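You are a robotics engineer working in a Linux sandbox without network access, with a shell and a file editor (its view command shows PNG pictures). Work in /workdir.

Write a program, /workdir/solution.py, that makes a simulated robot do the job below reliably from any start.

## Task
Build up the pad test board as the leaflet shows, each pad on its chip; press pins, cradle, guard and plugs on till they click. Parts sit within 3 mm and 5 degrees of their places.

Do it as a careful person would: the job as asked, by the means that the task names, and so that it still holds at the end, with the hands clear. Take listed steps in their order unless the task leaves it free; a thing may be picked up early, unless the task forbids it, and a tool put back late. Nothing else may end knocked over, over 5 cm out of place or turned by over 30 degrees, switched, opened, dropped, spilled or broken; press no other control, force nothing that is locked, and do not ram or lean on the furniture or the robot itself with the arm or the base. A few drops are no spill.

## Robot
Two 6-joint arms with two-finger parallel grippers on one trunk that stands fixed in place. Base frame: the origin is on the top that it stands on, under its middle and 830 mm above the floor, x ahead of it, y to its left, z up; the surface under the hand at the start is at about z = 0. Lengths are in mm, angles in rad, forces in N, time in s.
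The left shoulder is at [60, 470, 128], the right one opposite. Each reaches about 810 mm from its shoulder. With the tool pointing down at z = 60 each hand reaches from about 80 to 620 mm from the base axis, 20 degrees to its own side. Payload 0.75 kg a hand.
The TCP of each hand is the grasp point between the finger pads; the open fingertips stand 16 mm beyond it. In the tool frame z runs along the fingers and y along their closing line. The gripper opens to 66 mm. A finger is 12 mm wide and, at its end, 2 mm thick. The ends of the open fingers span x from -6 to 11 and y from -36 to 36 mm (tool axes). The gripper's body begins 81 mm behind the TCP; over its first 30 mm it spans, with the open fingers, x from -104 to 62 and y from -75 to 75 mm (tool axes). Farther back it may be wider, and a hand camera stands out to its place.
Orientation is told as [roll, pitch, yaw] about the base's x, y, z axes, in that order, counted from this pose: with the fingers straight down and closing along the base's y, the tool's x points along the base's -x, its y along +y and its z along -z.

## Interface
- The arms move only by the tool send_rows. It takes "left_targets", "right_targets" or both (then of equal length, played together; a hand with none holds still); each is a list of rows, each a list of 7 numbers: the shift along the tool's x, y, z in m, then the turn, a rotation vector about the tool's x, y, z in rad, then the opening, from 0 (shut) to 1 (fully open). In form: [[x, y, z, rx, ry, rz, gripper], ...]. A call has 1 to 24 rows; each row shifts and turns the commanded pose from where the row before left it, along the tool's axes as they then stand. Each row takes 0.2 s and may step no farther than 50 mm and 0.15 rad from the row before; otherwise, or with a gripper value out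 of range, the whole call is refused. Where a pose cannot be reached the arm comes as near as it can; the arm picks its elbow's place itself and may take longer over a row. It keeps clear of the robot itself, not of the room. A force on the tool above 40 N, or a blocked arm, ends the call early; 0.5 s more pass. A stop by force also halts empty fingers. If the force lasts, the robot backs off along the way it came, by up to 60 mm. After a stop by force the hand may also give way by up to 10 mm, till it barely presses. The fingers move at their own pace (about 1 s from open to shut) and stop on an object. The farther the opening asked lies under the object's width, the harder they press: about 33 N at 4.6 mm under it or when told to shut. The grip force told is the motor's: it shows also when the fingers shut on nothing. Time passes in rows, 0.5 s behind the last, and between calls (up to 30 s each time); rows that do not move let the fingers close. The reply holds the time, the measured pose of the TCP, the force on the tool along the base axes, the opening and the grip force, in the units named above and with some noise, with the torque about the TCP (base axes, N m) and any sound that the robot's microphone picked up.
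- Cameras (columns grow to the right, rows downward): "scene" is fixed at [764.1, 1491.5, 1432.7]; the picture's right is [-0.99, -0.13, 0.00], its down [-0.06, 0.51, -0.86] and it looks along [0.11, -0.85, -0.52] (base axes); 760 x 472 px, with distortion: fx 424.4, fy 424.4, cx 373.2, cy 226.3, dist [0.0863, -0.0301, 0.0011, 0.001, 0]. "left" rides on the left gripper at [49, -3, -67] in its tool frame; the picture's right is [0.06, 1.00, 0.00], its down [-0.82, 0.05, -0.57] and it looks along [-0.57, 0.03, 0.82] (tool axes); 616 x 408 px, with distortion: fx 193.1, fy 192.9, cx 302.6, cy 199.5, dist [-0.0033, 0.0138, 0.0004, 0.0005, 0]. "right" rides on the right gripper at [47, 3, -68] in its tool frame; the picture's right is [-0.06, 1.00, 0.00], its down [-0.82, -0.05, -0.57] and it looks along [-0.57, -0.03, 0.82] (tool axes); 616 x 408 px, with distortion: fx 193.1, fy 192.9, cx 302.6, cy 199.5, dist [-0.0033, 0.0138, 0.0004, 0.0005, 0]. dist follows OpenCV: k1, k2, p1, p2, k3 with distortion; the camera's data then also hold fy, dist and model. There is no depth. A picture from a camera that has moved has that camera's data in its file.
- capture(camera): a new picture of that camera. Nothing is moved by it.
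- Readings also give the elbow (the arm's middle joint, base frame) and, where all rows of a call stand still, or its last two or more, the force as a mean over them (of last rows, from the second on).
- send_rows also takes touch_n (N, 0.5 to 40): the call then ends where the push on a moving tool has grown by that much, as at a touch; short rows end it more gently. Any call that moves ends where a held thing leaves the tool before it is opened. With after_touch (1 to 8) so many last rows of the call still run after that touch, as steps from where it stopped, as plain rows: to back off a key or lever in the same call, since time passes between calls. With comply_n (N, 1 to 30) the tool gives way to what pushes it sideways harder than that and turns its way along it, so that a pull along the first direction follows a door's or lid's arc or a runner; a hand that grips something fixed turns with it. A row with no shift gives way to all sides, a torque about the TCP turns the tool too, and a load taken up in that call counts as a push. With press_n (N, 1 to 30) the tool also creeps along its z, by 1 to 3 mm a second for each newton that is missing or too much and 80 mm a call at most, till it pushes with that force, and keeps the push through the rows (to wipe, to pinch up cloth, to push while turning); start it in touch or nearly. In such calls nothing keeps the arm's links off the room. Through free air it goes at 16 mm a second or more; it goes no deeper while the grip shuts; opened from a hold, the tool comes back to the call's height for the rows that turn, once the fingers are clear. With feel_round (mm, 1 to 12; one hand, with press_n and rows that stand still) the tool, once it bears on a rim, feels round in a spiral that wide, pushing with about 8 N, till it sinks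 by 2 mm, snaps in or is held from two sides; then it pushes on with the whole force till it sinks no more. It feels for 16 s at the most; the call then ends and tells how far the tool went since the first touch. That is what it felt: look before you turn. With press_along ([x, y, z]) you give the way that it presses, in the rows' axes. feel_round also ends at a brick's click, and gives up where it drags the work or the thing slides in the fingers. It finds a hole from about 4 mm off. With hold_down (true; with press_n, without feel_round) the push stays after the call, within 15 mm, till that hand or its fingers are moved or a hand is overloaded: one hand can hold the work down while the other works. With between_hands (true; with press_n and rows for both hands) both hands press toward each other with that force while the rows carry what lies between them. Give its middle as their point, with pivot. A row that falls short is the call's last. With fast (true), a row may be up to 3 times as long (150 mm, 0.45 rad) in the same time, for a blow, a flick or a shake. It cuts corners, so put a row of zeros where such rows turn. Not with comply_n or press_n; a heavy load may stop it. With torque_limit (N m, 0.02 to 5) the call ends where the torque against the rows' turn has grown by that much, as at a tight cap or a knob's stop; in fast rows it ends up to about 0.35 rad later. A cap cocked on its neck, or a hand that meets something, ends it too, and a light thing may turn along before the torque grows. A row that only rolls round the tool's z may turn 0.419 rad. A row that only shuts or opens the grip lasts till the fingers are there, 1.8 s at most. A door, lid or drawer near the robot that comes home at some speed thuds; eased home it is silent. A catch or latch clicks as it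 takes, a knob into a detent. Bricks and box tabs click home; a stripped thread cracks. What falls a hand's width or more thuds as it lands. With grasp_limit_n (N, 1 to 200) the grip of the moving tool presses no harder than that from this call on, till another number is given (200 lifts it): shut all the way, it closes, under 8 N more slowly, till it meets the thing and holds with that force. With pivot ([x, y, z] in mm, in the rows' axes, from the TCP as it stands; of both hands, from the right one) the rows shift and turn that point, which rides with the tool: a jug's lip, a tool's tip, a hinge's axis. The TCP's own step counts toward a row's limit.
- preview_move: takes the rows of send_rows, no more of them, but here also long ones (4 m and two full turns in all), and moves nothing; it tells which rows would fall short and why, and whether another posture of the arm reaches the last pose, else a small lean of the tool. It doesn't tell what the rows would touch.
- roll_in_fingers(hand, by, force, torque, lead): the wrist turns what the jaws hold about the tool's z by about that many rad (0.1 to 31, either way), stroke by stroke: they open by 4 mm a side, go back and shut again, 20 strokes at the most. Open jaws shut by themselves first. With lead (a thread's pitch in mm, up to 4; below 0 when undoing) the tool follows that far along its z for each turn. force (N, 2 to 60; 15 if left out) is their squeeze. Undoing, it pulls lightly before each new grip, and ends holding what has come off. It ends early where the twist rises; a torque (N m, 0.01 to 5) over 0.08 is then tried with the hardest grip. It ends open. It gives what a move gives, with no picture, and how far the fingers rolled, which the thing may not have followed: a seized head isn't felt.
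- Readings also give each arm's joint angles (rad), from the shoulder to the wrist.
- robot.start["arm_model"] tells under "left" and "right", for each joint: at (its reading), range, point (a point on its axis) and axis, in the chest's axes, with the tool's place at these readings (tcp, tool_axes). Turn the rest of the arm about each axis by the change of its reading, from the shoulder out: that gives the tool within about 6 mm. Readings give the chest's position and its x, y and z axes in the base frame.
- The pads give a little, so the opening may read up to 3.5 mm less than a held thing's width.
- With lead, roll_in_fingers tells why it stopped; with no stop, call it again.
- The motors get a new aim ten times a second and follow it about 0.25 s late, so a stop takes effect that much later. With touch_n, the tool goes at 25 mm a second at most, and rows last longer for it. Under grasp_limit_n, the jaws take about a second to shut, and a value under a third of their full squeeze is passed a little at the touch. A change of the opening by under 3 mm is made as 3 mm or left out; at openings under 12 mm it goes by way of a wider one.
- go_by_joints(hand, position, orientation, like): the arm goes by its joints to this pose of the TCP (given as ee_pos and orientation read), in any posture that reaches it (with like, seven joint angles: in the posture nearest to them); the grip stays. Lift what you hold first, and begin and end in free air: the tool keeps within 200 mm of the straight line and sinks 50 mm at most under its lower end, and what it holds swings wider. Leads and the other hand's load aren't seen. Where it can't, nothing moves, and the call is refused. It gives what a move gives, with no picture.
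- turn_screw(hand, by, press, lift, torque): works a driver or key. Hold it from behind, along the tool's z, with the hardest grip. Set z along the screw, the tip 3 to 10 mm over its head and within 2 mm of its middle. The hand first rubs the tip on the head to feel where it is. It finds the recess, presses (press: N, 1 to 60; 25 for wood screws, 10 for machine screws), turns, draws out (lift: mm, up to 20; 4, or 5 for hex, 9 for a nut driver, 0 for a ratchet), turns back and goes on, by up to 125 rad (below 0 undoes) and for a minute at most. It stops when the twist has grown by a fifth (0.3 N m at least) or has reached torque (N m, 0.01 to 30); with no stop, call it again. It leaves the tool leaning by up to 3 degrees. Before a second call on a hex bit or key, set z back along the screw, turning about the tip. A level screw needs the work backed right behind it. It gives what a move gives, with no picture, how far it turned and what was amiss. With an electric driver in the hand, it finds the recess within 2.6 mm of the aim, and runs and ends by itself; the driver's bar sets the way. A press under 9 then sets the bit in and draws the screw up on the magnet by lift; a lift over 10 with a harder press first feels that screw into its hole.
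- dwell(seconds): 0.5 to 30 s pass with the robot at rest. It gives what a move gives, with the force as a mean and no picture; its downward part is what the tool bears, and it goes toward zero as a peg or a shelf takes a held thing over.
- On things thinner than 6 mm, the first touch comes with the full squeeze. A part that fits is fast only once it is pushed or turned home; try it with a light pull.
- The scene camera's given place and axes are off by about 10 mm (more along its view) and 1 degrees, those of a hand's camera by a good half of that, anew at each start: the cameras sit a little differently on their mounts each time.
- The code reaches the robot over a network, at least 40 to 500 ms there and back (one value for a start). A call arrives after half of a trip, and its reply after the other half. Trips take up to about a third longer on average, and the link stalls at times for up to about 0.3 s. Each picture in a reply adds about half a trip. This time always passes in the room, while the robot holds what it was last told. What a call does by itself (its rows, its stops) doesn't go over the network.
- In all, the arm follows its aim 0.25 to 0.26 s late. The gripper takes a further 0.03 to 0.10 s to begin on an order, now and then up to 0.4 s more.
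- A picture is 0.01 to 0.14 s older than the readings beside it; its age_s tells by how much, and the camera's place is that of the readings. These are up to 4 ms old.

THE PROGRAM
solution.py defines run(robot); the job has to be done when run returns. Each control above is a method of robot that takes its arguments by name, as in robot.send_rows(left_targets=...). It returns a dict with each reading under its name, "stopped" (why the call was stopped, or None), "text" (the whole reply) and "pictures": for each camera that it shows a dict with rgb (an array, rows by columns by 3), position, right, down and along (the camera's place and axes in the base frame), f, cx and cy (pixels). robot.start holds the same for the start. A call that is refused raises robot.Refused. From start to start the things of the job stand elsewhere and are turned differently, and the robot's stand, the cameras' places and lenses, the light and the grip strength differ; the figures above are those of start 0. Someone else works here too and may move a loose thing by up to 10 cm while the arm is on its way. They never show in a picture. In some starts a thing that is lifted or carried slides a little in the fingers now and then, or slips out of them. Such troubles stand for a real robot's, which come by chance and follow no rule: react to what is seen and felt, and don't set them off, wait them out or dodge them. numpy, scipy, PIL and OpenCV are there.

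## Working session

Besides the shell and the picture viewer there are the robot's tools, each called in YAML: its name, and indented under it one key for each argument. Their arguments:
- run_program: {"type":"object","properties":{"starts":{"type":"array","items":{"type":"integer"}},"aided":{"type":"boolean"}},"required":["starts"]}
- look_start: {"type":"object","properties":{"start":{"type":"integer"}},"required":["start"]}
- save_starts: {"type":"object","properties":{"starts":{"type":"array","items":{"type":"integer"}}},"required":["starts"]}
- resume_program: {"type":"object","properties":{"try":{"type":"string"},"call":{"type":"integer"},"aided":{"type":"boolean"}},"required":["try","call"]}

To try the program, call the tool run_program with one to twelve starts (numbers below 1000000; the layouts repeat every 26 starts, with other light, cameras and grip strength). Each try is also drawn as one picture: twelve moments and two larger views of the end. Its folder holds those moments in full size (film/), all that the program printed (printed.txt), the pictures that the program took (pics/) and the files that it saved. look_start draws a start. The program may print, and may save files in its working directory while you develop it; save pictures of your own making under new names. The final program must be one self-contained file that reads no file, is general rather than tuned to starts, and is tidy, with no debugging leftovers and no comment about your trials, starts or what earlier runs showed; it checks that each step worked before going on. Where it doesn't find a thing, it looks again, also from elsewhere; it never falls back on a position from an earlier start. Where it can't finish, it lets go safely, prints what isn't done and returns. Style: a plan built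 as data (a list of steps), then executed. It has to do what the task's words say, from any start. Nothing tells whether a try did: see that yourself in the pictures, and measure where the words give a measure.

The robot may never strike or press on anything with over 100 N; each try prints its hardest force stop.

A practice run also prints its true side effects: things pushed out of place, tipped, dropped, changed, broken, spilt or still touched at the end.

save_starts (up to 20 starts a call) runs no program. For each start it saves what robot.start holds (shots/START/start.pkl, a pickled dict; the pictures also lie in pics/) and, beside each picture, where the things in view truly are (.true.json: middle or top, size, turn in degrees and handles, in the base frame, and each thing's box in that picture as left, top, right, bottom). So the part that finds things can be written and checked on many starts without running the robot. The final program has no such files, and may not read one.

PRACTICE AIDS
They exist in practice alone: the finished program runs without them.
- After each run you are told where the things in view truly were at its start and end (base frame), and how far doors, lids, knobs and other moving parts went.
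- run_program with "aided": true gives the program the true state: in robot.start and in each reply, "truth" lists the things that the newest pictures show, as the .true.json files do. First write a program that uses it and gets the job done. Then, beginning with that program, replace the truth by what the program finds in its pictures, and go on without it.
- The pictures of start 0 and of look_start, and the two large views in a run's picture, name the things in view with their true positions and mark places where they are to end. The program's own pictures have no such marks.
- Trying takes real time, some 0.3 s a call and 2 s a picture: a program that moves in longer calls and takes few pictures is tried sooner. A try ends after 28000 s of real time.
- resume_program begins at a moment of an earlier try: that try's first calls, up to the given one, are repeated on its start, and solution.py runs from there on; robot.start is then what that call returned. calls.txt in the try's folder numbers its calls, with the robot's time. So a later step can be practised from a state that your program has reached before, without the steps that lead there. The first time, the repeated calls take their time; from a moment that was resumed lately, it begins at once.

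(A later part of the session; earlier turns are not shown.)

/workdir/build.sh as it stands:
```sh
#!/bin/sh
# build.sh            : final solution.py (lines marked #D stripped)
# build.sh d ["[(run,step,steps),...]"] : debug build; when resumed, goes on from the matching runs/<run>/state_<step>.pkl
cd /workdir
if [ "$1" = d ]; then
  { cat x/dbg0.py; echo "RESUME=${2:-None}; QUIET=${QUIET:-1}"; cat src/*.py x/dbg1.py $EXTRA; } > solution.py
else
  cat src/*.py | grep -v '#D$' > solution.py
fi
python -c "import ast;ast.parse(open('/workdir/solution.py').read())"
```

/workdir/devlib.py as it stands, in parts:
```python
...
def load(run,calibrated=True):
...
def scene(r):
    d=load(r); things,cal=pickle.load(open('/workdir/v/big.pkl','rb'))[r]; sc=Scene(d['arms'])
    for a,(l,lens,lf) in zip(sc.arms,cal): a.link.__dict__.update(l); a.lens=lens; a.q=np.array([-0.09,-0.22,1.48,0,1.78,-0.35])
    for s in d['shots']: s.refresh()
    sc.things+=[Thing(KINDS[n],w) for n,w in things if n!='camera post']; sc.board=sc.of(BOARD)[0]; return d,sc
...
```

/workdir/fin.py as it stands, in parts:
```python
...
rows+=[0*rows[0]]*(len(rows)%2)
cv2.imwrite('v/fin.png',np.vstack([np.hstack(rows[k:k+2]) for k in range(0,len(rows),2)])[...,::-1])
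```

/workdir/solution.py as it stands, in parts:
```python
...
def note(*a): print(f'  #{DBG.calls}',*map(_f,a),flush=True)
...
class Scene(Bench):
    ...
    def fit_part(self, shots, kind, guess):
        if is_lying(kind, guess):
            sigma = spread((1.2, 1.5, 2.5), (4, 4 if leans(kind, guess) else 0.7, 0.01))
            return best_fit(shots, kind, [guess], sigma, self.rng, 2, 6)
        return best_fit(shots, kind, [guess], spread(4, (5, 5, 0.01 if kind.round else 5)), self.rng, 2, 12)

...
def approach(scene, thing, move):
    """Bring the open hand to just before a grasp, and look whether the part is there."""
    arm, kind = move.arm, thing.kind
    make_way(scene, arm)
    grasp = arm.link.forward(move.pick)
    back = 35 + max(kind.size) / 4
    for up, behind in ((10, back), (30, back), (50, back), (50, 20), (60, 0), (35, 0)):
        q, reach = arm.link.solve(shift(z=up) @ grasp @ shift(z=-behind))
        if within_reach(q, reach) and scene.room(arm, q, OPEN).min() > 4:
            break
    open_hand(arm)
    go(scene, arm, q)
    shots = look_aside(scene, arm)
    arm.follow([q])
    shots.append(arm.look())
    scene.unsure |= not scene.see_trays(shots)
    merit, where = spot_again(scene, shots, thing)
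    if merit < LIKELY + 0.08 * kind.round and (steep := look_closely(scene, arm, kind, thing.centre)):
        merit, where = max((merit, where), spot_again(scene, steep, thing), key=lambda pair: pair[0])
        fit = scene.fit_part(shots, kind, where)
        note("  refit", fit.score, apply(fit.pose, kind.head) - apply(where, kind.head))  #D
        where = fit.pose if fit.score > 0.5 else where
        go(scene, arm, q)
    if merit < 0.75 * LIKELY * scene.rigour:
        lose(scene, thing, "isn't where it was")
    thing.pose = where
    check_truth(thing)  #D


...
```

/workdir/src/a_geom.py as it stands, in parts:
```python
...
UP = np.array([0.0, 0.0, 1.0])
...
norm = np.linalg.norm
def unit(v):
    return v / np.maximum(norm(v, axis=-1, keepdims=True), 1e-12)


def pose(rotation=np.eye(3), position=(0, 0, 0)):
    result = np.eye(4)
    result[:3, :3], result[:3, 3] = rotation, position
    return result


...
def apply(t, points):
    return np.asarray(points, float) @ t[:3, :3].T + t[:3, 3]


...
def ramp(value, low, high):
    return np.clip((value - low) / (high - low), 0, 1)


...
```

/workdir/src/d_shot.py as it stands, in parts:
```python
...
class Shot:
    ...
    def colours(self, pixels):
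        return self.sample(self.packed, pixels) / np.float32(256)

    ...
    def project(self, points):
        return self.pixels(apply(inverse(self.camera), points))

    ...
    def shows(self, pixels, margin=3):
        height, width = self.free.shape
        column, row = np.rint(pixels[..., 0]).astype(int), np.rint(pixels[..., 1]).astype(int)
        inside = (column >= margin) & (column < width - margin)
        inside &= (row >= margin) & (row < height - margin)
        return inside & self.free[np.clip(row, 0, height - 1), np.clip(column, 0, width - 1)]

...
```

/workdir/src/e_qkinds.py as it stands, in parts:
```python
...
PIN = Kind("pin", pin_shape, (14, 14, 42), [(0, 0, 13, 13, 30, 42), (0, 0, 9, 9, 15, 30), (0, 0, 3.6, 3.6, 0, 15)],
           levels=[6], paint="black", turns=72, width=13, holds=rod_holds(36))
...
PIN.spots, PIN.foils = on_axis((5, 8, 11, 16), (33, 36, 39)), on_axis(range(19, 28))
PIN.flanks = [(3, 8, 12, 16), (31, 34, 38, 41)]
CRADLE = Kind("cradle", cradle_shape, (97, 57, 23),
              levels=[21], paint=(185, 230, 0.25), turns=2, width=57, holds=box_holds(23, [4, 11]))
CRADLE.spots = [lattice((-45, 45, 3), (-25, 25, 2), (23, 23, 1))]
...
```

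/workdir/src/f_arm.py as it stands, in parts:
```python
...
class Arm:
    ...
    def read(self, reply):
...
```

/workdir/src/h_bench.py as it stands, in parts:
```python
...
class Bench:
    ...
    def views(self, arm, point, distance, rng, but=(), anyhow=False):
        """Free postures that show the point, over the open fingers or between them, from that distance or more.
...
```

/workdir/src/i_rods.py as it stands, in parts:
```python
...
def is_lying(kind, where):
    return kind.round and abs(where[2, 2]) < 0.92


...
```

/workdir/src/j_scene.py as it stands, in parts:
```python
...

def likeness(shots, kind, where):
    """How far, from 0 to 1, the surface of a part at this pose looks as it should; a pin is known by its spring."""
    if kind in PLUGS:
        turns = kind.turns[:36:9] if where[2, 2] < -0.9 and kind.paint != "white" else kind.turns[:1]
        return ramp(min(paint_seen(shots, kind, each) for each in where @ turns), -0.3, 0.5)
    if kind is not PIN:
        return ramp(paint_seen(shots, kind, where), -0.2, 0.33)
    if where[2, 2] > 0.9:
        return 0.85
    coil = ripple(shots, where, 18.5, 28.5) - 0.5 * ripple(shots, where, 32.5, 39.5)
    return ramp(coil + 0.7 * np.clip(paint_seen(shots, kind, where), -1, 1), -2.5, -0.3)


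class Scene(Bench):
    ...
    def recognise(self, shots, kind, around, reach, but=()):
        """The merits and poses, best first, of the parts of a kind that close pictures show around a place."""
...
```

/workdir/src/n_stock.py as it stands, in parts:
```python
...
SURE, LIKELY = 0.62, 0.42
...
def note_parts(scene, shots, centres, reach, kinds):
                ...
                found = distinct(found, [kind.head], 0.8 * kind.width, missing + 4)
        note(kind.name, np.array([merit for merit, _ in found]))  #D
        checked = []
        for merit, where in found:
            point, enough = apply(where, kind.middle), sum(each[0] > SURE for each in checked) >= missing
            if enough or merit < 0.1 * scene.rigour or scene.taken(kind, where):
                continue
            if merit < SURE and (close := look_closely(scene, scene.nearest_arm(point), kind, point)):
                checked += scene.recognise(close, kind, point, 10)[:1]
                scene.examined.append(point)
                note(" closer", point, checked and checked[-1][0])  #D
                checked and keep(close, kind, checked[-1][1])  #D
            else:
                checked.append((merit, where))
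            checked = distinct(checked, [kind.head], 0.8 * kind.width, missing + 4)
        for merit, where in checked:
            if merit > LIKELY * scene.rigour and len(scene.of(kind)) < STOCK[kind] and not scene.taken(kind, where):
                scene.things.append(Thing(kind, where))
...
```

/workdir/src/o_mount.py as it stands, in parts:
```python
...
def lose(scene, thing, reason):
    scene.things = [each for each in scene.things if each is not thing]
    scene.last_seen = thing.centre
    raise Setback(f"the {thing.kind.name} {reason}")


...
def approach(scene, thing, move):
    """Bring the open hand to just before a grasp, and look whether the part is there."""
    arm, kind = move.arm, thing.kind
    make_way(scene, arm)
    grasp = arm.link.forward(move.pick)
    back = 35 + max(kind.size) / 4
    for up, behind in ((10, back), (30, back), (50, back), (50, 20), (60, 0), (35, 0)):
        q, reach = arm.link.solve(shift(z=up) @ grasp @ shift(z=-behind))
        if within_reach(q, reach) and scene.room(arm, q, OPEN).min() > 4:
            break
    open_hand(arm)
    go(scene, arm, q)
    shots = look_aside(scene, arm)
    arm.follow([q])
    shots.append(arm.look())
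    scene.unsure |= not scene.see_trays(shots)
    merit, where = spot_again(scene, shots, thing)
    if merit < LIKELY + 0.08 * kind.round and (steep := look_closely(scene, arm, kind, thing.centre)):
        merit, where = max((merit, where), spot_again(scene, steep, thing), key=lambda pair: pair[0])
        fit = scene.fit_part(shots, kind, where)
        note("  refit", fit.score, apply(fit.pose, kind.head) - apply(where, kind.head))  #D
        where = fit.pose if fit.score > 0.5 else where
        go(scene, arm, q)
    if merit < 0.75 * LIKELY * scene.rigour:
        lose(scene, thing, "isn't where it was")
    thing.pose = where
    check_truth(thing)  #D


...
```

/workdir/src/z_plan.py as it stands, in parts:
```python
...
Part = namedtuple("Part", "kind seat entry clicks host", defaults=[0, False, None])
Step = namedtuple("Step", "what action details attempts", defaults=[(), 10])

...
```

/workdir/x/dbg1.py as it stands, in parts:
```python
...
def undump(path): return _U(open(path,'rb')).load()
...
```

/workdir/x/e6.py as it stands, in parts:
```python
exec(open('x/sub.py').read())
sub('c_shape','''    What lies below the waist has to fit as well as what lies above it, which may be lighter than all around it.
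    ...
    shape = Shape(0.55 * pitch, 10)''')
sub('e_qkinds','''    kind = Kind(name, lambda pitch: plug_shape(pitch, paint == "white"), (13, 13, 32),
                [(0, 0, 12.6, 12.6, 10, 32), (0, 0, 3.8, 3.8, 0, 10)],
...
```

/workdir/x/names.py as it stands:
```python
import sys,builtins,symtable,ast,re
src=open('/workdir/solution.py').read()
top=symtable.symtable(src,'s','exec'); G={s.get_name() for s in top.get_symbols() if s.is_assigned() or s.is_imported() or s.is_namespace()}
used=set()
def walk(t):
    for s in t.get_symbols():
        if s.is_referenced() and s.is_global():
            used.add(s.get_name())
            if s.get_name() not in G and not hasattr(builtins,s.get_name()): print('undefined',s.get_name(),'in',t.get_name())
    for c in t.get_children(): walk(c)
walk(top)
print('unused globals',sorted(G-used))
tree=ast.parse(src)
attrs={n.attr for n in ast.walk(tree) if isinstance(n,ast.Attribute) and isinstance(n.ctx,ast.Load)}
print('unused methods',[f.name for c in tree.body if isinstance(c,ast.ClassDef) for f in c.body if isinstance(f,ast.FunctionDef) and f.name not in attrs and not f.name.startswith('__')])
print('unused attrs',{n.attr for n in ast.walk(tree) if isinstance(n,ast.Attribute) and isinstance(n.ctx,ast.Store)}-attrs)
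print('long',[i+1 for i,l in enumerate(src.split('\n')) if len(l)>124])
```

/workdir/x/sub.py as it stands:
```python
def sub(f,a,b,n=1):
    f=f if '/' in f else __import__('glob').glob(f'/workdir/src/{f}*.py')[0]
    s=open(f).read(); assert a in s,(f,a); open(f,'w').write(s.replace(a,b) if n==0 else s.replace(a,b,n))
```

```bash
cd /workdir && cat > e1.py <<'EOF'
exec(open('x/sub.py').read())
sub('j_scene','''def likeness(shots, kind, where):''','''def coil_bonus(shots, kind, where):
    """A factor, from 1 to 1.5, for how plainly close pictures show the regular coils of a lying pin's spring."""
    if kind is not PIN or not is_lying(kind, where):
        return 1
    heights = np.arange(16, 31, 0.4)
    window, wave = np.hanning(len(heights)), np.exp(2j * np.pi * heights / COIL_PITCH)
    wave = 2 * window * (wave - np.average(wave, weights=window)) / window.sum()
    points = apply(where, np.outer(heights, UP)) + np.outer(range(-2, 3), unit(np.cross(where[:3, 2], UP)))[:, None]
    depths = [np.abs(np.log(shot.colours(pixels).mean(-1) + 8) @ wave).mean()
              for shot in shots for pixels in [shot.project(points)] if shot.shows(pixels).all()]
    return 1 + 0.5 * ramp(np.mean(depths or 0), 0.04, 0.09)


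def likeness(shots, kind, where):''')
sub('e_qkinds','''PIN.flanks = [(3, 8, 12, 16), (31, 34, 38, 41)]
''','''PIN.flanks = [(3, 8, 12, 16), (31, 34, 38, 41)]
COIL_PITCH = 2.5
''')
sub('n_stock','''                checked += scene.recognise(close, kind, point, 10)[:1]
''','''                checked += [(score * coil_bonus(close, kind, place), place)
                            for score, place in scene.recognise(close, kind, point, 10)[:1]]
''')
sub('o_mount','''    if merit < 0.75 * LIKELY * scene.rigour:
        lose(scene, thing, "isn't where it was")''','''    if merit * coil_bonus(shots, kind, where) < 0.75 * LIKELY * scene.rigour:
        lose(scene, thing, "isn't where it was")''')
sub('z_plan','defaults=[(), 10]','defaults=[(), 12]')
EOF
python e1.py && ./build.sh && python x/names.py; grep -n '.\{121,\}' src/*.py | grep -v '#D$'; cat > p17.py <<'EOF'
from devlib import *
R={(r[0],r[1]):r for r in pickle.load(open('v/p15.pkl','rb'))}
for run in ('068_start2759','068_start2732','066_start2639'):
    for call,kind,where,shots in undump(f'runs/{run}/views.pkl'):
        if kind.name=='pin' and is_lying(kind,where):
            r=R.get((run,call)); print(run,call,'approach' if r is None else ('T' if r[2]<12 else '-')+' %.2f'%(r[3]*r[7]),'%.2f'%coil_bonus(shots,PIN,where),end=' | ')
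    print()
EOF
python p17.py; sed -n 1,21p src/o_mount.py
```

```text
unused globals ['LEAFLET_EDGE', 'run']
unused methods []
unused attrs set()
long []
068_start2759 300 T 0.65 1.50 | 068_start2759 306 T 0.63 1.50 | 068_start2759 315 - 0.64 1.50 | 068_start2759 322 - 0.11 1.00 | 068_start2759 331 T 0.35 1.50 | 068_start2759 344 T 0.33 1.50 | 068_start2759 569 approach 1.00 | 068_start2759 575 approach 1.50 | 068_start2759 589 approach 1.50 | 068_start2759 592 approach 1.50 | 068_start2759 638 approach 1.00 | 068_start2759 644 approach 1.50 | 068_start2759 658 approach 1.50 | 068_start2759 661 approach 1.50 | 068_start2759 716 approach 1.50 | 068_start2759 732 approach 1.50 | 068_start2759 735 approach 1.50 | 068_start2759 899 T 0.32 1.50 | 068_start2759 1158 - 0.09 1.00 | 068_start2759 1166 T 0.32 1.50 | 068_start2759 1299 - 0.09 1.00 | 068_start2759 1430 - 0.11 1.00 | 068_start2759 1448 - 0.19 1.00 | 068_start2759 1454 - 0.09 1.00 | 068_start2759 1510 T 0.35 1.50 | 068_start2759 1528 - 0.18 1.00 | 068_start2759 1537 approach 1.00 | 068_start2759 1550 approach 1.50 | 068_start2759 1553 approach 1.50 | 
068_start2732 230 T 0.62 1.50 | 068_start2732 237 T 0.66 1.50 | 068_start2732 250 T 0.50 1.00 | 068_start2732 256 T 0.72 1.50 | 068_start2732 268 - 0.17 1.00 | 068_start2732 456 approach 1.21 | 068_start2732 470 approach 1.50 | 068_start2732 473 approach 1.50 | 068_start2732 513 approach 1.50 | 068_start2732 527 approach 1.50 | 068_start2732 530 approach 1.50 | 068_start2732 577 approach 1.35 | 068_start2732 583 approach 1.50 | 068_start2732 598 approach 1.50 | 068_start2732 601 approach 1.50 | 068_start2732 732 T 0.34 1.08 | 068_start2732 746 - 0.06 1.00 | 068_start2732 864 T 0.55 1.50 | 068_start2732 886 approach 1.29 | 068_start2732 923 approach 1.34 | 068_start2732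 937 approach 1.50 | 068_start2732 940 approach 1.50 | 
066_start2639 360 T 0.54 1.50 | 066_start2639 366 T 0.40 1.50 | 066_start2639 378 - 0.28 1.00 | 066_start2639 384 T 0.71 1.50 | 066_start2639 393 - 0.19 1.00 | 066_start2639 402 T 0.80 1.50 | 066_start2639 636 approach 1.50 | 066_start2639 648 approach 1.50 | 066_start2639 651 approach 1.50 | 066_start2639 704 approach 1.00 | 066_start2639 710 approach 1.50 | 066_start2639 746 approach 1.24 | 066_start2639 759 approach 1.50 | 066_start2639 762 approach 1.50 | 066_start2639 806 approach 1.00 | 066_start2639 812 approach 1.00 | 066_start2639 844 approach 1.00 | 066_start2639 850 approach 1.50 | 066_start2639 884 approach 1.27 | 066_start2639 898 approach 1.50 | 066_start2639 901 approach 1.50 | 066_start2639 1046 - 0.60 1.50 | 066_start2639 1065 - 0.32 1.00 | 066_start2639 1081 approach 1.50 | 066_start2639 1095 approach 1.50 | 066_start2639 1098 approach 1.50 | 


# ---------------------------------------------------------------- picking up and setting down

def lose(scene, thing, reason):
    scene.things = [each for each in scene.things if each is not thing]
    scene.last_seen = thing.centre
    raise Setback(f"the {thing.kind.name} {reason}")


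def spot_again(scene, shots, thing):
    """The merit and the pose of what the pictures show of a part near its last place."""
    kind = thing.kind
    found = [each for each in scene.recognise(shots, kind, thing.centre, 15, [thing])
             if not scene.taken(kind, each[1], [thing])] or [(0.0, thing.pose)]
    keep(shots, kind, found[0][1])  #D
    note("approach", kind.name, np.array([each[0] for each in found]))  #D
    near = [each for each in found if each[0] >= 0.7 * found[0][0]]
    return min(near, key=lambda each: norm(apply(each[1], kind.head) - apply(thing.pose, kind.head)))
```

```bash
cd /workdir && cat > e1.py <<'EOF'
exec(open('x/sub.py').read())
sub('o_mount','''    if merit * coil_bonus(shots, kind, where) < 0.75''','''    if merit < 0.75''')
sub('o_mount','''        fit = scene.fit_part(shots, kind, where)
        note("  refit"''','''        merit *= coil_bonus(steep, kind, where)
        fit = scene.fit_part(shots, kind, where)
        note("  refit"''')
EOF
python e1.py && ./build.sh d && (KEEP=1 timeout 300 python smoke.py 050_start20 3 7 8 16) 2>&1 | grep -v '^  #' | tail; ./build.sh && python x/names.py; grep -c '' solution.py; grep -n '#D\|note(\|keep(\|check_truth\|trace(\|open(\|pickle\|traceback' solution.py; sed -n 1,30p solution.py; cp -r src old/src_069; cp solution.py old/solution_069.py
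```

```text
stock 0.0011386871337890625 ['camera post', "robot's foot", "robot's foot", 'board', 'sign', 'leaflet', 'heat sink tray', 'fan tray', 'heat sink', 'cradle', 'guard', 'fan', 'fan', 'blue pad', 'yellow pad', 'pink pad', 'red plug', 'orange plug', 'pin', 'pin', 'pin', 'pin', 'white plug']
setback 3 the blue pad doesn't sit right
setback 7 the pin doesn't sit right
setback 8 the pin isn't where it was
setback 16 the white plug can't be grasped
MB 300
unused globals ['LEAFLET_EDGE', 'run']
unused methods []
unused attrs set()
long []
2737
"""Build up the pad test board.

The hand cameras find the board, the trays and the parts by fitting their edges, which also shows how each arm differs
from its readings. The steps of PLAN, at the end of this file, are then carried out in turn. Each checks its result by
sight, feel or sound, and raises a Setback where it hasn't worked; it is then tried again.
"""
import copy
import itertools
from collections import namedtuple

import cv2
import numpy as np
from scipy import ndimage
from scipy.optimize import least_squares
from scipy.spatial import Delaunay
from scipy.spatial.transform import Rotation

# ---------------------------------------------------------------- geometry
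# Lengths are in mm. A pose is a 4 x 4 matrix, a twist is a shift and a rotation vector.

UP = np.array([0.0, 0.0, 1.0])
DOWNWARD = np.diag([-1.0, 1.0, -1.0])
DEG = np.pi / 180
norm = np.linalg.norm


def unit(v):
    return v / np.maximum(norm(v, axis=-1, keepdims=True), 1e-12)
```

run_program:
  starts: [2742,2757,2760,2767,2770,2771,2773,2775]

```text
start 2742: the program ran to its end; ended at 2275 s after 1508 calls; force stops 0; side effects: none; picture: runs/069_start2742/film.png
truly, at the start (base frame, mm): pad test board middle [419.0, -54.0, 22.0], turned -132.0 degrees; gap pad middle [611.0, -194.0, 19.0], turned 138.0 degrees; gap pad middle [563.0, -150.0, 18.0], turned 138.0 degrees; gap pad middle [659.0, -238.0, 20.0], turned 138.0 degrees; heat sink middle [559.0, -251.0, 23.0], turned 138.0 degrees; cooling fan middle [202.0, 67.0, 18.0], turned -156.0 degrees; cooling fan middle [87.0, 210.0, 16.0], turned -173.0 degrees; push pin middle [731.0, -198.0, 6.0], turned -177.0 degrees; push pin middle [516.0, -127.0, 13.0], turned 151.0 degrees; push pin middle [688.0, -133.0, 6.0], turned -69.0 degrees; push pin middle [429.0, -210.0, 6.0], turned -82.0 degrees; fan cradle middle [308.0, 98.0, 20.0], turned 133.0 degrees; fan guard middle [237.0, -34.0, 14.0], turned -76.0 degrees; sensor plug middle [377.0, 146.0, 6.0], turned 26.0 degrees; sensor plug middle [81.0, 128.0, 14.0], turned -8.0 degrees; sensor plug middle [267.0, 61.0, 14.0], turned 152.0 degrees
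truly, at the end (base frame, mm): pad test board middle [419.0, -53.0, 22.0], turned -132.0 degrees; heat sink middle [428.0, -62.0, 47.0], turned -132.0 degrees; cooling fan middle [442.0, -46.0, 75.0], turned -132.0 degrees; cooling fan middle [413.0, -79.0, 75.0], turned -131.0 degrees; push pin middle [485.0, -25.0, 43.0], turned -65.0 degrees; push pin middle [459.0, -1.0, 44.0], turned -118.0 degrees; push pin middle [370.0, -98.0, 43.0], turned -153.0 degrees; push pin middle [397.0, -123.0, 45.0], turned -29.0 degrees; fan cradle middle [428.0, -62.0, 61.0], turned 48.0 degrees; fan guard middle [428.0, -62.0, 80.0], turned -132.0 degrees; sensor plug middle [417.0, 2.0, 38.0], turned -73.0 degrees; sensor plug middle [390.0, -27.0, 38.0], turned -161.0 degrees; sensor plug middle [363.0, -57.0, 38.0], turned -176.0 degrees; test board leaflet middle [167.0, -248.0, 133.0], turned 130.0 degrees; heat sink board middle [567.0, -242.0, 13.0], turned 138.0 degrees
lay the second fan in: the fan is held awkwardly
The board is built up.

start 2757: the program ran to its end; ended at 2537 s after 1556 calls; force stops 1, the hardest at 40 N; side effects: none; picture: runs/069_start2757/film.png
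truly, at the start (base frame, mm): pad test board middle [474.0, -150.0, 22.0], turned -118.0 degrees; gap pad middle [717.0, -255.0, 19.0], turned 134.0 degrees; gap pad middle [672.0, -209.0, 18.0], turned 134.0 degrees; gap pad middle [763.0, -302.0, 20.0], turned 134.0 degrees; heat sink middle [662.0, -309.0, 23.0], turned 134.0 degrees; cooling fan middle [288.0, 86.0, 18.0], turned -114.0 degrees; cooling fan middle [366.0, -38.0, 18.0], turned 83.0 degrees; push pin middle [803.0, -321.0, 14.0], turned -33.0 degrees; push pin middle [642.0, -458.0, 6.0], turned -127.0 degrees; push pin middle [559.0, -427.0, 6.0], turned -49.0 degrees; push pin middle [619.0, -135.0, 6.0], turned -47.0 degrees; fan cradle middle [389.0, 55.0, 20.0], turned 143.0 degrees; fan guard middle [229.0, 156.0, 16.0], turned -136.0 degrees; sensor plug middle [320.0, -79.0, 14.0], turned -137.0 degrees; sensor plug middle [328.0, 155.0, 14.0], turned 78.0 degrees; sensor plug middle [432.0, 101.0, 9.0], turned 144.0 degrees
truly, at the end (base frame, mm): pad test board middle [474.0, -150.0, 22.0], turned -118.0 degrees; heat sink middle [485.0, -155.0, 47.0], turned -118.0 degrees; cooling fan middle [476.0, -174.0, 75.0], turned -118.0 degrees; cooling fan middle [496.0, -136.0, 75.0], turned 62.0 degrees; push pin middle [531.0, -105.0, 43.0], turned -55.0 degrees; push pin middle [438.0, -205.0, 43.0], turned 103.0 degrees; push pin middle [500.0, -88.0, 43.0], turned 113.0 degrees; push pin middle [470.0, -222.0, 43.0], turned -88.0 degrees; fan cradle middle [485.0, -155.0, 61.0], turned 62.0 degrees; fan guard middle [485.0, -155.0, 80.0], turned -118.0 degrees; sensor plug middle [458.0, -96.0, 38.0], turned 132.0 degrees; sensor plug middle [440.0, -131.0, 38.0], turned 153.0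 degrees; sensor plug middle [421.0, -167.0, 38.0], turned 111.0 degrees; test board leaflet middle [213.0, -280.0, 133.0], turned 143.0 degrees
lay the yellow pad on its chip: the yellow pad doesn't show clearly
lay the yellow pad on its chip: the yellow pad doesn't sit right
The board is built up.

start 2760: the program ran to its end; ended at 2506 s after 1614 calls; force stops 0; side effects: none; picture: runs/069_start2760/film.png
truly, at the start (base frame, mm): pad test board middle [486.0, 101.0, 22.0], turned -62.0 degrees; gap pad middle [320.0, -132.0, 19.0], turned 44.0 degrees; gap pad middle [367.0, -87.0, 18.0], turned 44.0 degrees; gap pad middle [273.0, -177.0, 20.0], turned 44.0 degrees; heat sink middle [267.0, -77.0, 23.0], turned 44.0 degrees; cooling fan middle [582.0, 274.0, 18.0], turned 45.0 degrees; cooling fan middle [642.0, 334.0, 18.0], turned 45.0 degrees; push pin middle [354.0, -154.0, 14.0], turned -60.0 degrees; push pin middle [186.0, -229.0, 6.0], turned -167.0 degrees; push pin middle [217.0, 91.0, 6.0], turned -3.0 degrees; fan cradle middle [685.0, 206.0, 20.0], turned 83.0 degrees; fan guard middle [754.0, 348.0, 15.0], turned -176.0 degrees; sensor plug middle [647.0, 396.0, 14.0], turned -31.0 degrees; sensor plug middle [680.0, 427.0, 7.0], turned 136.0 degrees; sensor plug middle [507.0, 292.0, 14.0], turned -136.0 degrees; heat sink board middle [275.0, -85.0, 13.0], turned 44.0 degrees
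truly, at the end (base frame, mm): pad test board middle [485.0, 101.0, 22.0], turned -62.0 degrees; heat sink middle [496.0, 106.0, 47.0], turned 118.0 degrees; cooling fan middle [487.0, 126.0, 75.0], turned 28.0 degrees; push pin middle [481.0, 173.0, 44.0], turned 116.0 degrees; push pin middle [449.0, 157.0, 45.0], turned 154.0 degrees; fan cradle middle [496.0, 106.0, 61.0], turned -62.0 degrees; fan guard middle [496.0, 106.0, 80.0], turned 118.0 degrees; sensor plug middle [432.0, 118.0, 38.0], turned -119.0 degrees; sensor plug middle [451.0, 83.0, 38.0], turned -170.0 degrees; sensor plug middle [469.0, 48.0, 38.0], turned 143.0 degrees; test board leaflet middle [241.0, 280.0, 133.0], turned 35.0 degrees
truly, parts that move: seventh island drawer slides from 0 (shut) to 360 (open) mm: 0 at the start, 0 to 0 on the way, 0 at the end; sixth island drawer slides from 0 (shut) to 360 (open) mm: 0 at the start, 0 to 0 on the way, 0 at the end
press the orange plug in: the fingers catch on something beside the orange plug
The board is built up.

start 2767: the program ran to its end; ended at 2950 s after 1747 calls; force stops 0; side effects: none; picture: runs/069_start2767/film.png
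truly, at the start (base frame, mm): pad test board middle [357.0, 33.0, 22.0], turned 140.0 degrees; gap pad middle [219.0, -230.0, 19.0], turned 12.0 degrees; gap pad middle [283.0, -216.0, 18.0], turned 12.0 degrees; gap pad middle [156.0, -243.0, 20.0], turned 12.0 degrees; heat sink middle [204.0, -154.0, 23.0], turned 12.0 degrees; cooling fan middle [443.0, 154.0, 18.0], turned -165.0 degrees; cooling fan middle [581.0, 340.0, 18.0], turned -69.0 degrees; push pin middle [248.0, -85.0, 14.0], turned 136.0 degrees; push pin middle [90.0, -227.0, 9.0], turned 137.0 degrees; push pin middle [213.0, -75.0, 32.0], turned 12.0 degrees; push pin middle [174.0, -108.0, 14.0], turned 141.0 degrees; fan cradle middle [579.0, 73.0, 19.0], turned -98.0 degrees; fan guard middle [720.0, 211.0, 12.0], turned 53.0 degrees; sensor plug middle [492.0, 131.0, 14.0], turned 93.0 degrees; sensor plug middle [389.0, 245.0, 6.0], turned 121.0 degrees; sensor plug middle [635.0, 269.0, 14.0], turned 16.0 degrees
truly, at the end (base frame, mm): pad test board middle [356.0, 33.0, 22.0], turned 140.0 degrees; heat sink middle [349.0, 24.0, 47.0], turned -40.0 degrees; cooling fan middle [366.0, 11.0, 75.0], turned -130.0 degrees; push pin middle [411.0, -5.0, 43.0], turned -9.0 degrees; push pin middle [388.0, -32.0, 44.0], turned 140.0 degrees; fan cradle middle [349.0, 25.0, 61.0], turned 140.0 degrees; fan guard middle [349.0, 25.0, 80.0], turned 140.0 degrees; sensor plug middle [412.0, 37.0, 38.0], turned 41.0 degrees; sensor plug middle [381.0, 63.0, 38.0], turned -99.0 degrees; sensor plug middle [351.0, 89.0, 38.0], turned 30.0 degrees; test board leaflet middle [187.0, 260.0, 133.0], turned 37.0 degrees; table sign middle [622.0, 580.0, 55.0], turned -41.0 degrees
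truly, parts that move: seventh island drawer slides from 0 (shut) to 360 (open) mm: 0 at the start, 0 to 0 on the way, 0 at the end
press the third pin in: the fingers catch on something beside the pin
press the cradle on: the left arm was stopped: stopped in row 1 (left hand): the held thing left the tool; the commanded pose is now the measured one
press the cradle on: the cradle slipped out of the fingers
The board is built up.

start 2770: the program ran to its end; ended at 1988 s after 1305 calls; force stops 0; side effects: none; picture: runs/069_start2770/film.png
truly, at the start (base frame, mm): pad test board middle [248.0, 62.0, 22.0], turned -153.0 degrees; gap pad middle [233.0, 333.0, 19.0], turned -100.0 degrees; gap pad middle [221.0, 269.0, 18.0], turned -100.0 degrees; gap pad middle [244.0, 397.0, 20.0], turned -100.0 degrees; heat sink middle [294.0, 292.0, 23.0], turned -94.0 degrees; cooling fan middle [314.0, -130.0, 18.0], turned -159.0 degrees; cooling fan middle [226.0, -225.0, 18.0], turned 49.0 degrees; push pin middle [202.0, 346.0, 14.0], turned 10.0 degrees; push pin middle [317.0, 409.0, 14.0], turned 171.0 degrees; push pin middle [393.0, 408.0, 14.0], turned -29.0 degrees; push pin middle [435.0, 263.0, 6.0], turned -177.0 degrees; fan cradle middle [222.0, -135.0, 20.0], turned -89.0 degrees; fan guard middle [219.0, -324.0, 16.0], turned -13.0 degrees; sensor plug middle [323.0, -73.0, 14.0], turned 87.0 degrees; sensor plug middle [353.0, -289.0, 14.0], turned -127.0 degrees; sensor plug middle [315.0, -373.0, 7.0], turned -110.0 degrees
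truly, at the end (base frame, mm): pad test board middle [248.0, 61.0, 22.0], turned -154.0 degrees; heat sink middle [253.0, 51.0, 47.0], turned -154.0 degrees; cooling fan middle [234.0, 41.0, 75.0], turned -153.0 degrees; cooling fan middle [273.0, 60.0, 75.0], turned 116.0 degrees; push pin middle [320.0, 64.0, 43.0], turned -7.0 degrees; push pin middle [304.0, 96.0, 43.0], turned 124.0 degrees; push pin middle [186.0, 37.0, 43.0], turned 136.0 degrees; push pin middle [202.0, 5.0, 43.0], turned -141.0 degrees; fan cradle middle [253.0, 51.0, 61.0], turned -154.0 degrees; fan guard middle [253.0, 51.0, 80.0], turned -154.0 degrees; sensor plug middle [266.0, 114.0, 38.0], turned 65.0 degrees; sensor plug middle [231.0, 96.0, 38.0], turned -168.0 degrees; sensor plug middle [195.0, 78.0, 38.0], turned -158.0 degrees; table sign middle [520.0, -500.0, 55.0], turned -176.0 degrees; heat sink board middle [297.0, 321.0, 13.0], turned -100.0 degrees; fan board middle [278.0, -198.0, 13.0], turned -89.0 degrees
press the white plug in: the white plug is held awkwardly
The board is built up.

start 2771: the program ran to its end; ended at 2438 s after 1401 calls; force stops 0; side effects: none; picture: runs/069_start2771/film.png
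truly, at the start (base frame, mm): pad test board middle [367.0, 30.0, 22.0], turned -44.0 degrees; gap pad middle [231.0, -198.0, 19.0], turned 45.0 degrees; gap pad middle [277.0, -151.0, 18.0], turned 45.0 degrees; gap pad middle [185.0, -244.0, 20.0], turned 45.0 degrees; heat sink middle [177.0, -143.0, 23.0], turned 45.0 degrees; cooling fan middle [505.0, 190.0, 18.0], turned 48.0 degrees; cooling fan middle [562.0, 253.0, 18.0], turned 48.0 degrees; push pin middle [66.0, -169.0, 14.0], turned 89.0 degrees; push pin middle [183.0, -3.0, 14.0], turned 175.0 degrees; push pin middle [357.0, -97.0, 6.0], turned 84.0 degrees; push pin middle [140.0, -103.0, 14.0], turned -96.0 degrees; fan cradle middle [559.0, 77.0, 20.0], turned -80.0 degrees; fan guard middle [634.0, 219.0, 16.0], turned 48.0 degrees; sensor plug middle [664.0, 184.0, 14.0], turned -77.0 degrees; sensor plug middle [584.0, 372.0, 7.0], turned 47.0 degrees; sensor plug middle [563.0, 312.0, 14.0], turned -29.0 degrees
truly, at the end (base frame, mm): pad test board middle [367.0, 30.0, 22.0], turned -44.0 degrees; heat sink middle [376.0, 39.0, 47.0], turned 136.0 degrees; cooling fan middle [360.0, 54.0, 75.0], turned 46.0 degrees; cooling fan middle [392.0, 23.0, 75.0], turned 46.0 degrees; push pin middle [436.0, 7.0, 43.0], turned -123.0 degrees; push pin middle [411.0, -20.0, 45.0], turned -82.0 degrees; push pin middle [340.0, 98.0, 43.0], turned 69.0 degrees; fan cradle middle [376.0, 39.0, 61.0], turned -44.0 degrees; fan guard middle [376.0, 39.0, 80.0], turned 136.0 degrees; sensor plug middle [340.0, 2.0, 38.0], turned 9.0 degrees; sensor plug middle [369.0, -25.0, 38.0], turned -176.0 degrees; test board leaflet middle [278.0, 306.0, 133.0], turned 45.0 degrees; table sign middle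 [622.0, 580.0, 55.0], turned -41.0 degrees
The board is built up.

start 2773: the program ran to its end; ended at 2364 s after 1521 calls; force stops 0; side effects: none; picture: runs/069_start2773/film.png
truly, at the start (base frame, mm): pad test board middle [340.0, -4.0, 22.0], turned -44.0 degrees; gap pad middle [226.0, -199.0, 19.0], turned 53.0 degrees; gap pad middle [265.0, -147.0, 18.0], turned 53.0 degrees; gap pad middle [187.0, -251.0, 20.0], turned 53.0 degrees; heat sink middle [129.0, -216.0, 23.0], turned -118.0 degrees; cooling fan middle [580.0, 327.0, 18.0], turned 55.0 degrees; cooling fan middle [609.0, 266.0, 18.0], turned -143.0 degrees; push pin middle [268.0, -40.0, 6.0], turned 123.0 degrees; push pin middle [200.0, -58.0, 14.0], turned 177.0 degrees; fan cradle middle [573.0, 150.0, 20.0], turned 149.0 degrees; fan guard middle [704.0, 240.0, 14.0], turned -177.0 degrees; sensor plug middle [450.0, 79.0, 6.0], turned 122.0 degrees; sensor plug middle [421.0, 195.0, 14.0], turned 1.0 degrees; sensor plug middle [470.0, 173.0, 14.0], turned 32.0 degrees; test board leaflet middle [236.0, 289.0, 133.0], turned 51.0 degrees; fan board middle [546.0, 230.0, 13.0], turned 47.0 degrees
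truly, at the end (base frame, mm): pad test board middle [340.0, -4.0, 22.0], turned -44.0 degrees; heat sink middle [349.0, 5.0, 47.0], turned 136.0 degrees; cooling fan middle [333.0, 20.0, 75.0], turned 46.0 degrees; cooling fan middle [365.0, -10.0, 75.0], turned -134.0 degrees; push pin middle [409.0, -28.0, 43.0], turned -117.0 degrees; push pin middle [384.0, -54.0, 43.0], turned -91.0 degrees; fan cradle middle [349.0, 5.0, 61.0], turned 136.0 degrees; fan guard middle [349.0, 5.0, 80.0], turned 136.0 degrees; sensor plug middle [284.0, -4.0, 38.0], turned 21.0 degrees; sensor plug middle [313.0, -32.0, 38.0], turned -159.0 degrees; sensor plug middle [342.0, -60.0, 38.0], turned -156.0 degrees; test board leaflet middle [232.0, 291.0, 133.0], turned 50.0 degrees; table sign middle [622.0, 580.0, 55.0], turned -41.0 degrees; fan board middle [546.0, 230.0, 13.0], turned 47.0 degrees
truly, parts that move: seventh island drawer slides from 0 (shut) to 360 (open) mm: 0 at the start, 0 to 0 on the way, 0 at the end; sixth island drawer slides from 0 (shut) to 360 (open) mm: 0 at the start, 0 to 0 on the way, 0 at the end
press the fourth pin in: the pin isn't where it was
The board is built up.

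start 2775: the program ran to its end; ended at 2969 s after 1543 calls; force stops 0; side effects: none; picture: runs/069_start2775/film.png
truly, at the start (base frame, mm): pad test board middle [240.0, 20.0, 22.0], turned -90.0 degrees; heat sink middle [279.0, 284.0, 23.0], turned -85.0 degrees; cooling fan middle [265.0, -162.0, 18.0], turned 114.0 degrees; cooling fan middle [278.0, -230.0, 18.0], turned -92.0 degrees; push pin middle [333.0, 257.0, 14.0], turned -91.0 degrees; fan cradle middle [148.0, -156.0, 18.0], turned -78.0 degrees; fan guard middle [205.0, -313.0, 16.0], turned -90.0 degrees; sensor plug middle [317.0, -115.0, 14.0], turned 51.0 degrees; sensor plug middle [271.0, -365.0, 14.0], turned -100.0 degrees; test board leaflet middle [547.0, 7.0, 133.0], turned -79.0 degrees; fan board middle [260.0, -245.0, 13.0], turned -90.0 degrees; heat sink board middle [267.0, 282.0, 13.0], turned -85.0 degrees; table sign middle [470.0, -550.0, 55.0], turned -176.0 degrees
truly, at the end (base frame, mm): pad test board middle [240.0, 19.0, 22.0], turned -90.0 degrees; heat sink middle [252.0, 19.0, 47.0], turned -90.0 degrees; cooling fan middle [252.0, 41.0, 75.0], turned -90.0 degrees; push pin middle [234.0, 85.0, 43.0], turned 42.0 degrees; push pin middle [270.0, 85.0, 45.0], turned -13.0 degrees; fan cradle middle [252.0, 19.0, 61.0], turned -90.0 degrees; fan guard middle [252.0, 19.0, 80.0], turned -90.0 degrees; table sign middle [470.0, -550.0, 55.0], turned -176.0 degrees; heat sink board middle [267.0, 282.0, 13.0], turned -85.0 degrees; fan board middle [260.0, -245.0, 13.0], turned -90.0 degrees
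truly, parts that move: seventh island drawer slides from 0 (shut) to 360 (open) mm: 0 at the start, 0 to 0 on the way, 0 at the end; sixth island drawer slides from 0 (shut) to 360 (open) mm: 0 at the start, 0 to 0 on the way, 0 at the end
press the fourth pin in: the fingers catch on something beside the pin
press the fourth pin in: the fingers catch on something beside the pin
lay the first fan in: the fan isn't where it was
The board is built up.
```

```bash
cd /workdir; python - <<'EOF'
from PIL import Image
import glob
T=[]
for r in sorted(glob.glob('/workdir/runs/069_*')):
    im=Image.open(r+'/film.png'); print(r,im.size, sorted(glob.glob(r+'/film/*'))[-3:])
EOF
for r in runs/069_*; do echo $r $(grep -c snap $r/calls.txt); done; head -3 runs/069_start2775/calls.txt
```

```text
/workdir/runs/069_start2742 (1280, 1000) ['/workdir/runs/069_start2742/film/09_1508s.png', '/workdir/runs/069_start2742/film/10_1860s.png', '/workdir/runs/069_start2742/film/11_2275s.png']
/workdir/runs/069_start2757 (1280, 1000) ['/workdir/runs/069_start2757/film/09_1684s.png', '/workdir/runs/069_start2757/film/10_2072s.png', '/workdir/runs/069_start2757/film/11_2537s.png']
/workdir/runs/069_start2760 (1280, 1000) ['/workdir/runs/069_start2760/film/09_1663s.png', '/workdir/runs/069_start2760/film/10_2044s.png', '/workdir/runs/069_start2760/film/11_2506s.png']
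/workdir/runs/069_start2767 (1280, 1000) ['/workdir/runs/069_start2767/film/09_1943s.png', '/workdir/runs/069_start2767/film/10_2401s.png', '/workdir/runs/069_start2767/film/11_2950s.png']
/workdir/runs/069_start2770 (1280, 1000) ['/workdir/runs/069_start2770/film/09_1411s.png', '/workdir/runs/069_start2770/film/10_1648s.png', '/workdir/runs/069_start2770/film/11_1988s.png']
/workdir/runs/069_start2771 (1280, 1000) ['/workdir/runs/069_start2771/film/09_1652s.png', '/workdir/runs/069_start2771/film/10_2033s.png', '/workdir/runs/069_start2771/film/11_2438s.png']
/workdir/runs/069_start2773 (1280, 1000) ['/workdir/runs/069_start2773/film/09_1632s.png', '/workdir/runs/069_start2773/film/10_2013s.png', '/workdir/runs/069_start2773/film/11_2364s.png']
/workdir/runs/069_start2775 (1280, 1000) ['/workdir/runs/069_start2775/film/09_2046s.png', '/workdir/runs/069_start2775/film/10_2520s.png', '/workdir/runs/069_start2775/film/11_2969s.png']
runs/069_start2742 0
runs/069_start2757 0
runs/069_start2760 0
runs/069_start2767 0
runs/069_start2770 0
runs/069_start2771 0
runs/069_start2773 0
runs/069_start2775 0
1 1.7 s send_rows
2 3.5 s send_rows
3 7.4 s send_rows
```

View /workdir/runs/069_start2775/film.png

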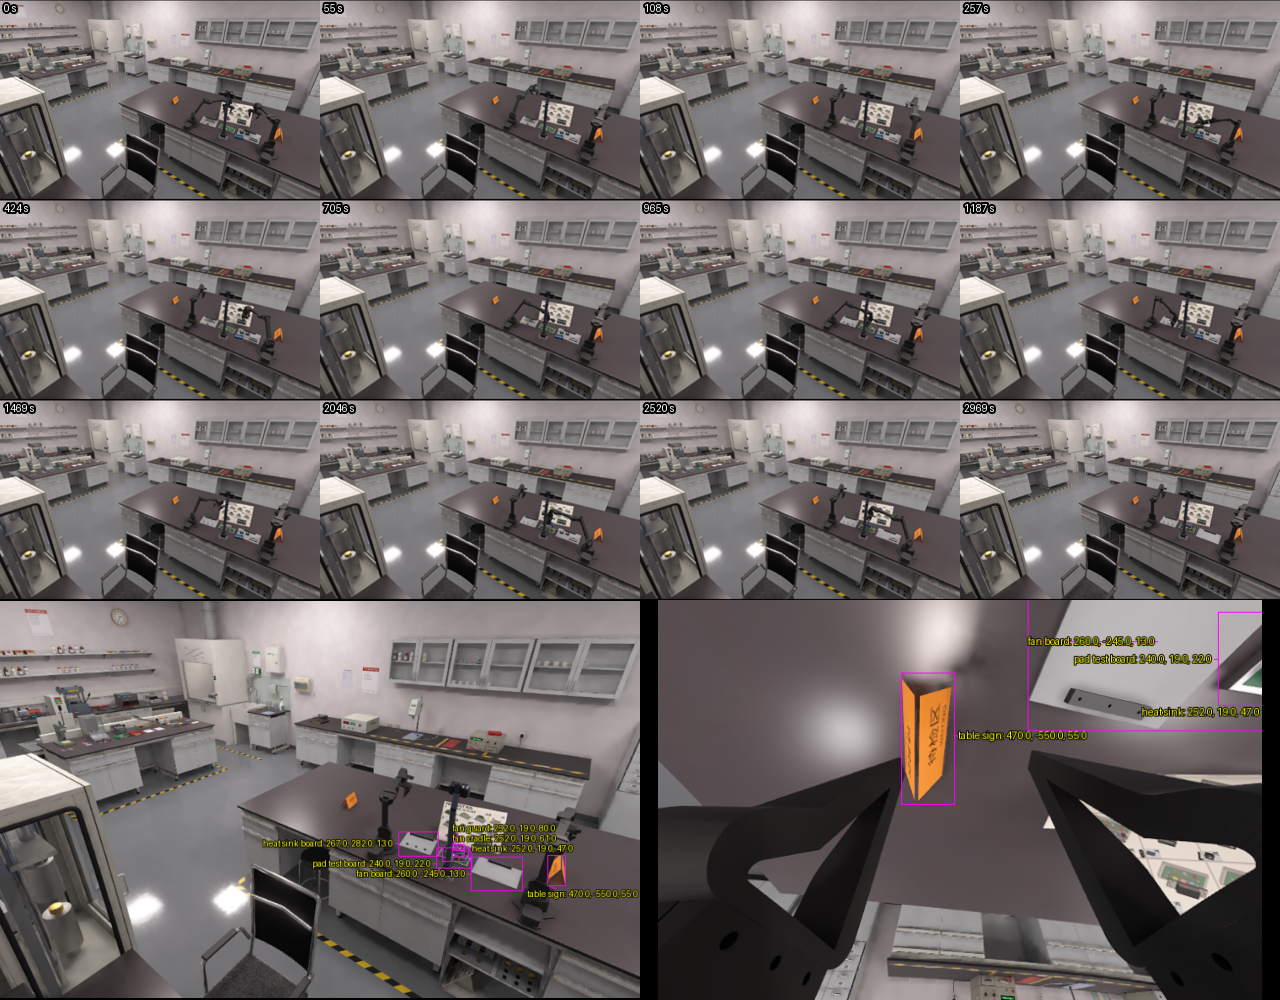

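```bash
cd /workdir && cat > fin2.py <<'EOF'
# last close hand pictures of the finished board, for clean runs: fin2.py run:x,y ...
import sys,glob,json,os,numpy as np,cv2
rows=[]
for a in sys.argv[1:]:
    run,xy=a.split(':'); p=np.array([*map(float,xy.split(',')),45.])
    F=sorted(glob.glob(f'runs/{run}/pics/*.json'),key=lambda f:int(os.path.basename(f).split('_')[0]))
    T=[]
    for f in F[::-1]:
        if 'true' in f or 'scene' in f: continue
        c=json.load(open(f)); c=c.get('camera',c) if isinstance(c.get('camera'),dict) else c
        d=p-np.array(c['position']); z=d@np.array(c['along'])
        if z<=0 or np.linalg.norm(d)>230: continue
        u,v=c['cx']+c['f']*d@np.array(c['right'])/z,c['cy']+c['f']*d@np.array(c['down'])/z
        if not(60<u<556 and 0<v<300): continue
        im=cv2.imread(glob.glob(f[:-5]+'.png')[0]); h=int(115*c['f']/np.linalg.norm(d))
        T.append(cv2.resize(cv2.getRectSubPix(im,(2*h,2*h),(float(u),float(v))),(320,320))[::-1,::-1])
        if len(T)==2: break
    o=np.ascontiguousarray(np.hstack(T)); cv2.putText(o,run,(5,15),0,.5,(0,255,255)); rows.append(o)
rows+=[0*rows[0]]*(len(rows)%2)
cv2.imwrite('v/fin.png',np.vstack([np.hstack(rows[k:k+2]) for k in range(0,len(rows),2)]))
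EOF
python fin2.py 069_start2742:419,-53 069_start2757:474,-150 069_start2760:485,101 069_start2767:356,33 069_start2770:248,61 069_start2771:367,30 069_start2773:340,-4 069_start2775:240,19
```

```text
(no output)
```

View /workdir/v/fin.png

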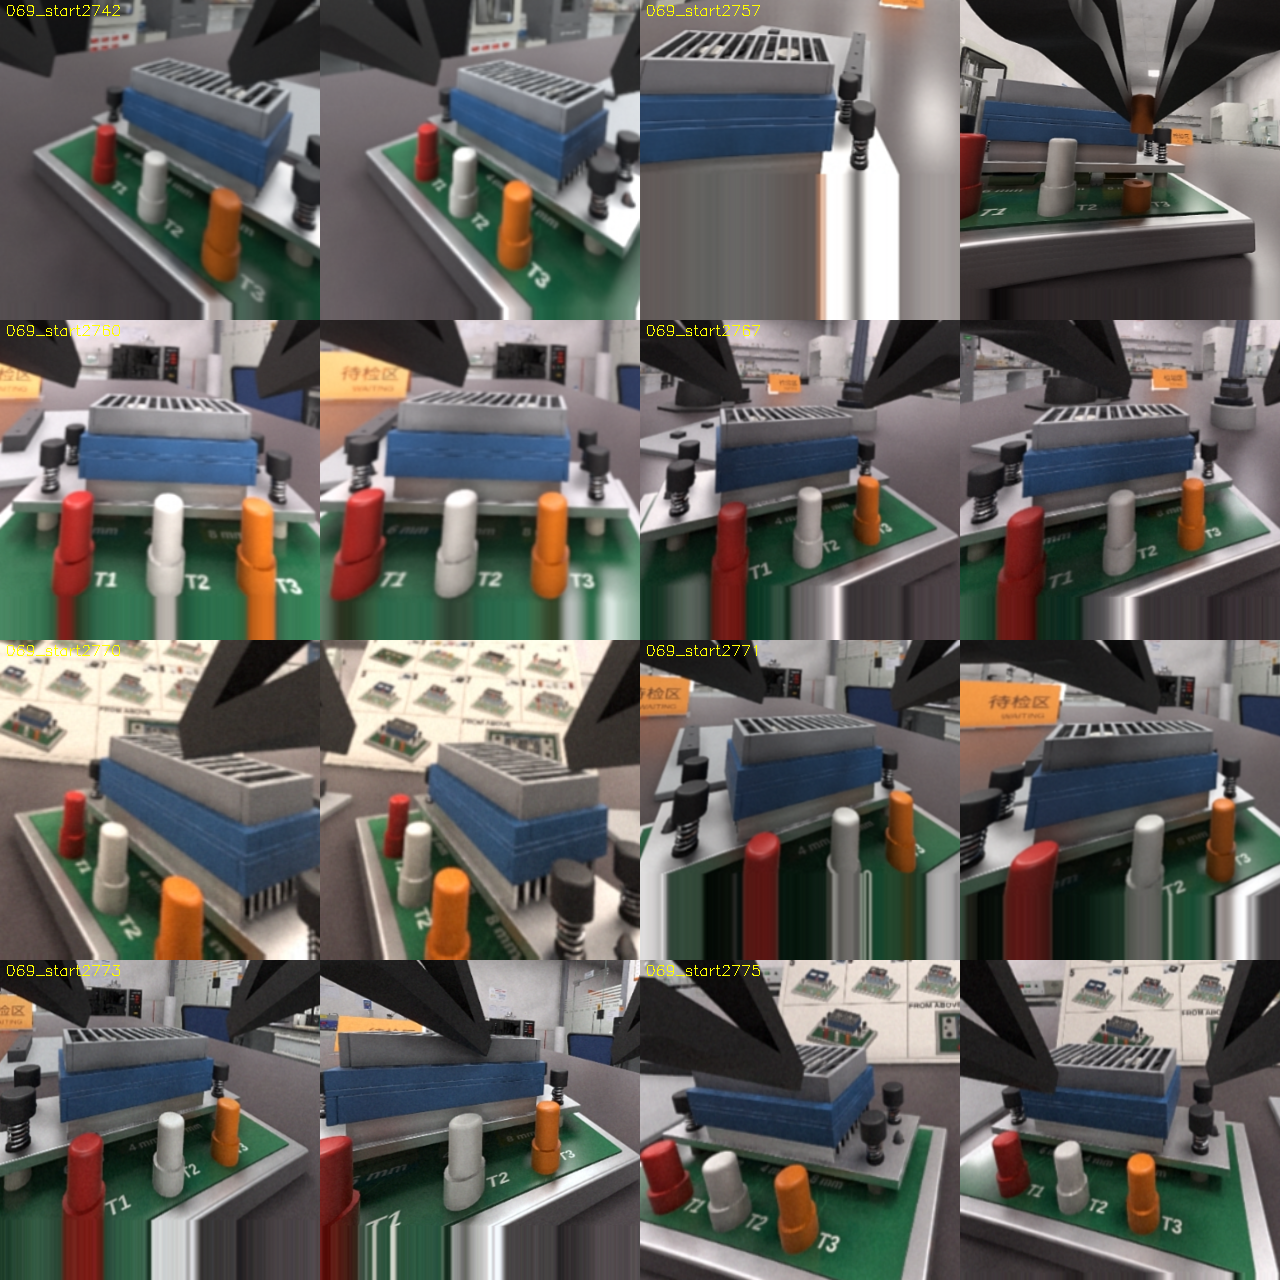

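save_starts:
  starts: [2788,2814,2798,2824,2826,2852,2804,2830]

```text
start 2788: the simulator could not run this start; take another
start 2814: the simulator could not run this start; take another
start 2798: the simulator could not run this start; take another
start 2824: the simulator could not run this start; take another
shots/2826: start.pkl, pics/000_scene.true.json, pics/000_right.true.json, pics/000_left.true.json
shots/2852: start.pkl, pics/000_scene.true.json, pics/000_right.true.json, pics/000_left.true.json
start 2804: the simulator could not run this start; take another
start 2830: the simulator could not run this start; take another
```

save_starts:
  starts: [2840,2866,2850,2876,2902,2856,2882]

```text
start 2840: the simulator could not run this start; take another
shots/2866: start.pkl, pics/000_scene.true.json, pics/000_right.true.json, pics/000_left.true.json
shots/2850: start.pkl, pics/000_scene.true.json, pics/000_right.true.json, pics/000_left.true.json
shots/2876: start.pkl, pics/000_scene.true.json, pics/000_right.true.json, pics/000_left.true.json
shots/2902: start.pkl, pics/000_scene.true.json, pics/000_right.true.json, pics/000_left.true.json
start 2856: the simulator could not run this start; take another
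start 2882: the simulator could not run this start; take another
```

```bash
cd /workdir && cmp solution.py old/solution_069.py && echo same; df -h . | tail -1; free -m | head -2
```

```text
same
/dev/vda        252G   16G   66G  19% /
               total        used        free      shared  buff/cache   available
Mem:            3984         379        3588          13         282        3605
```

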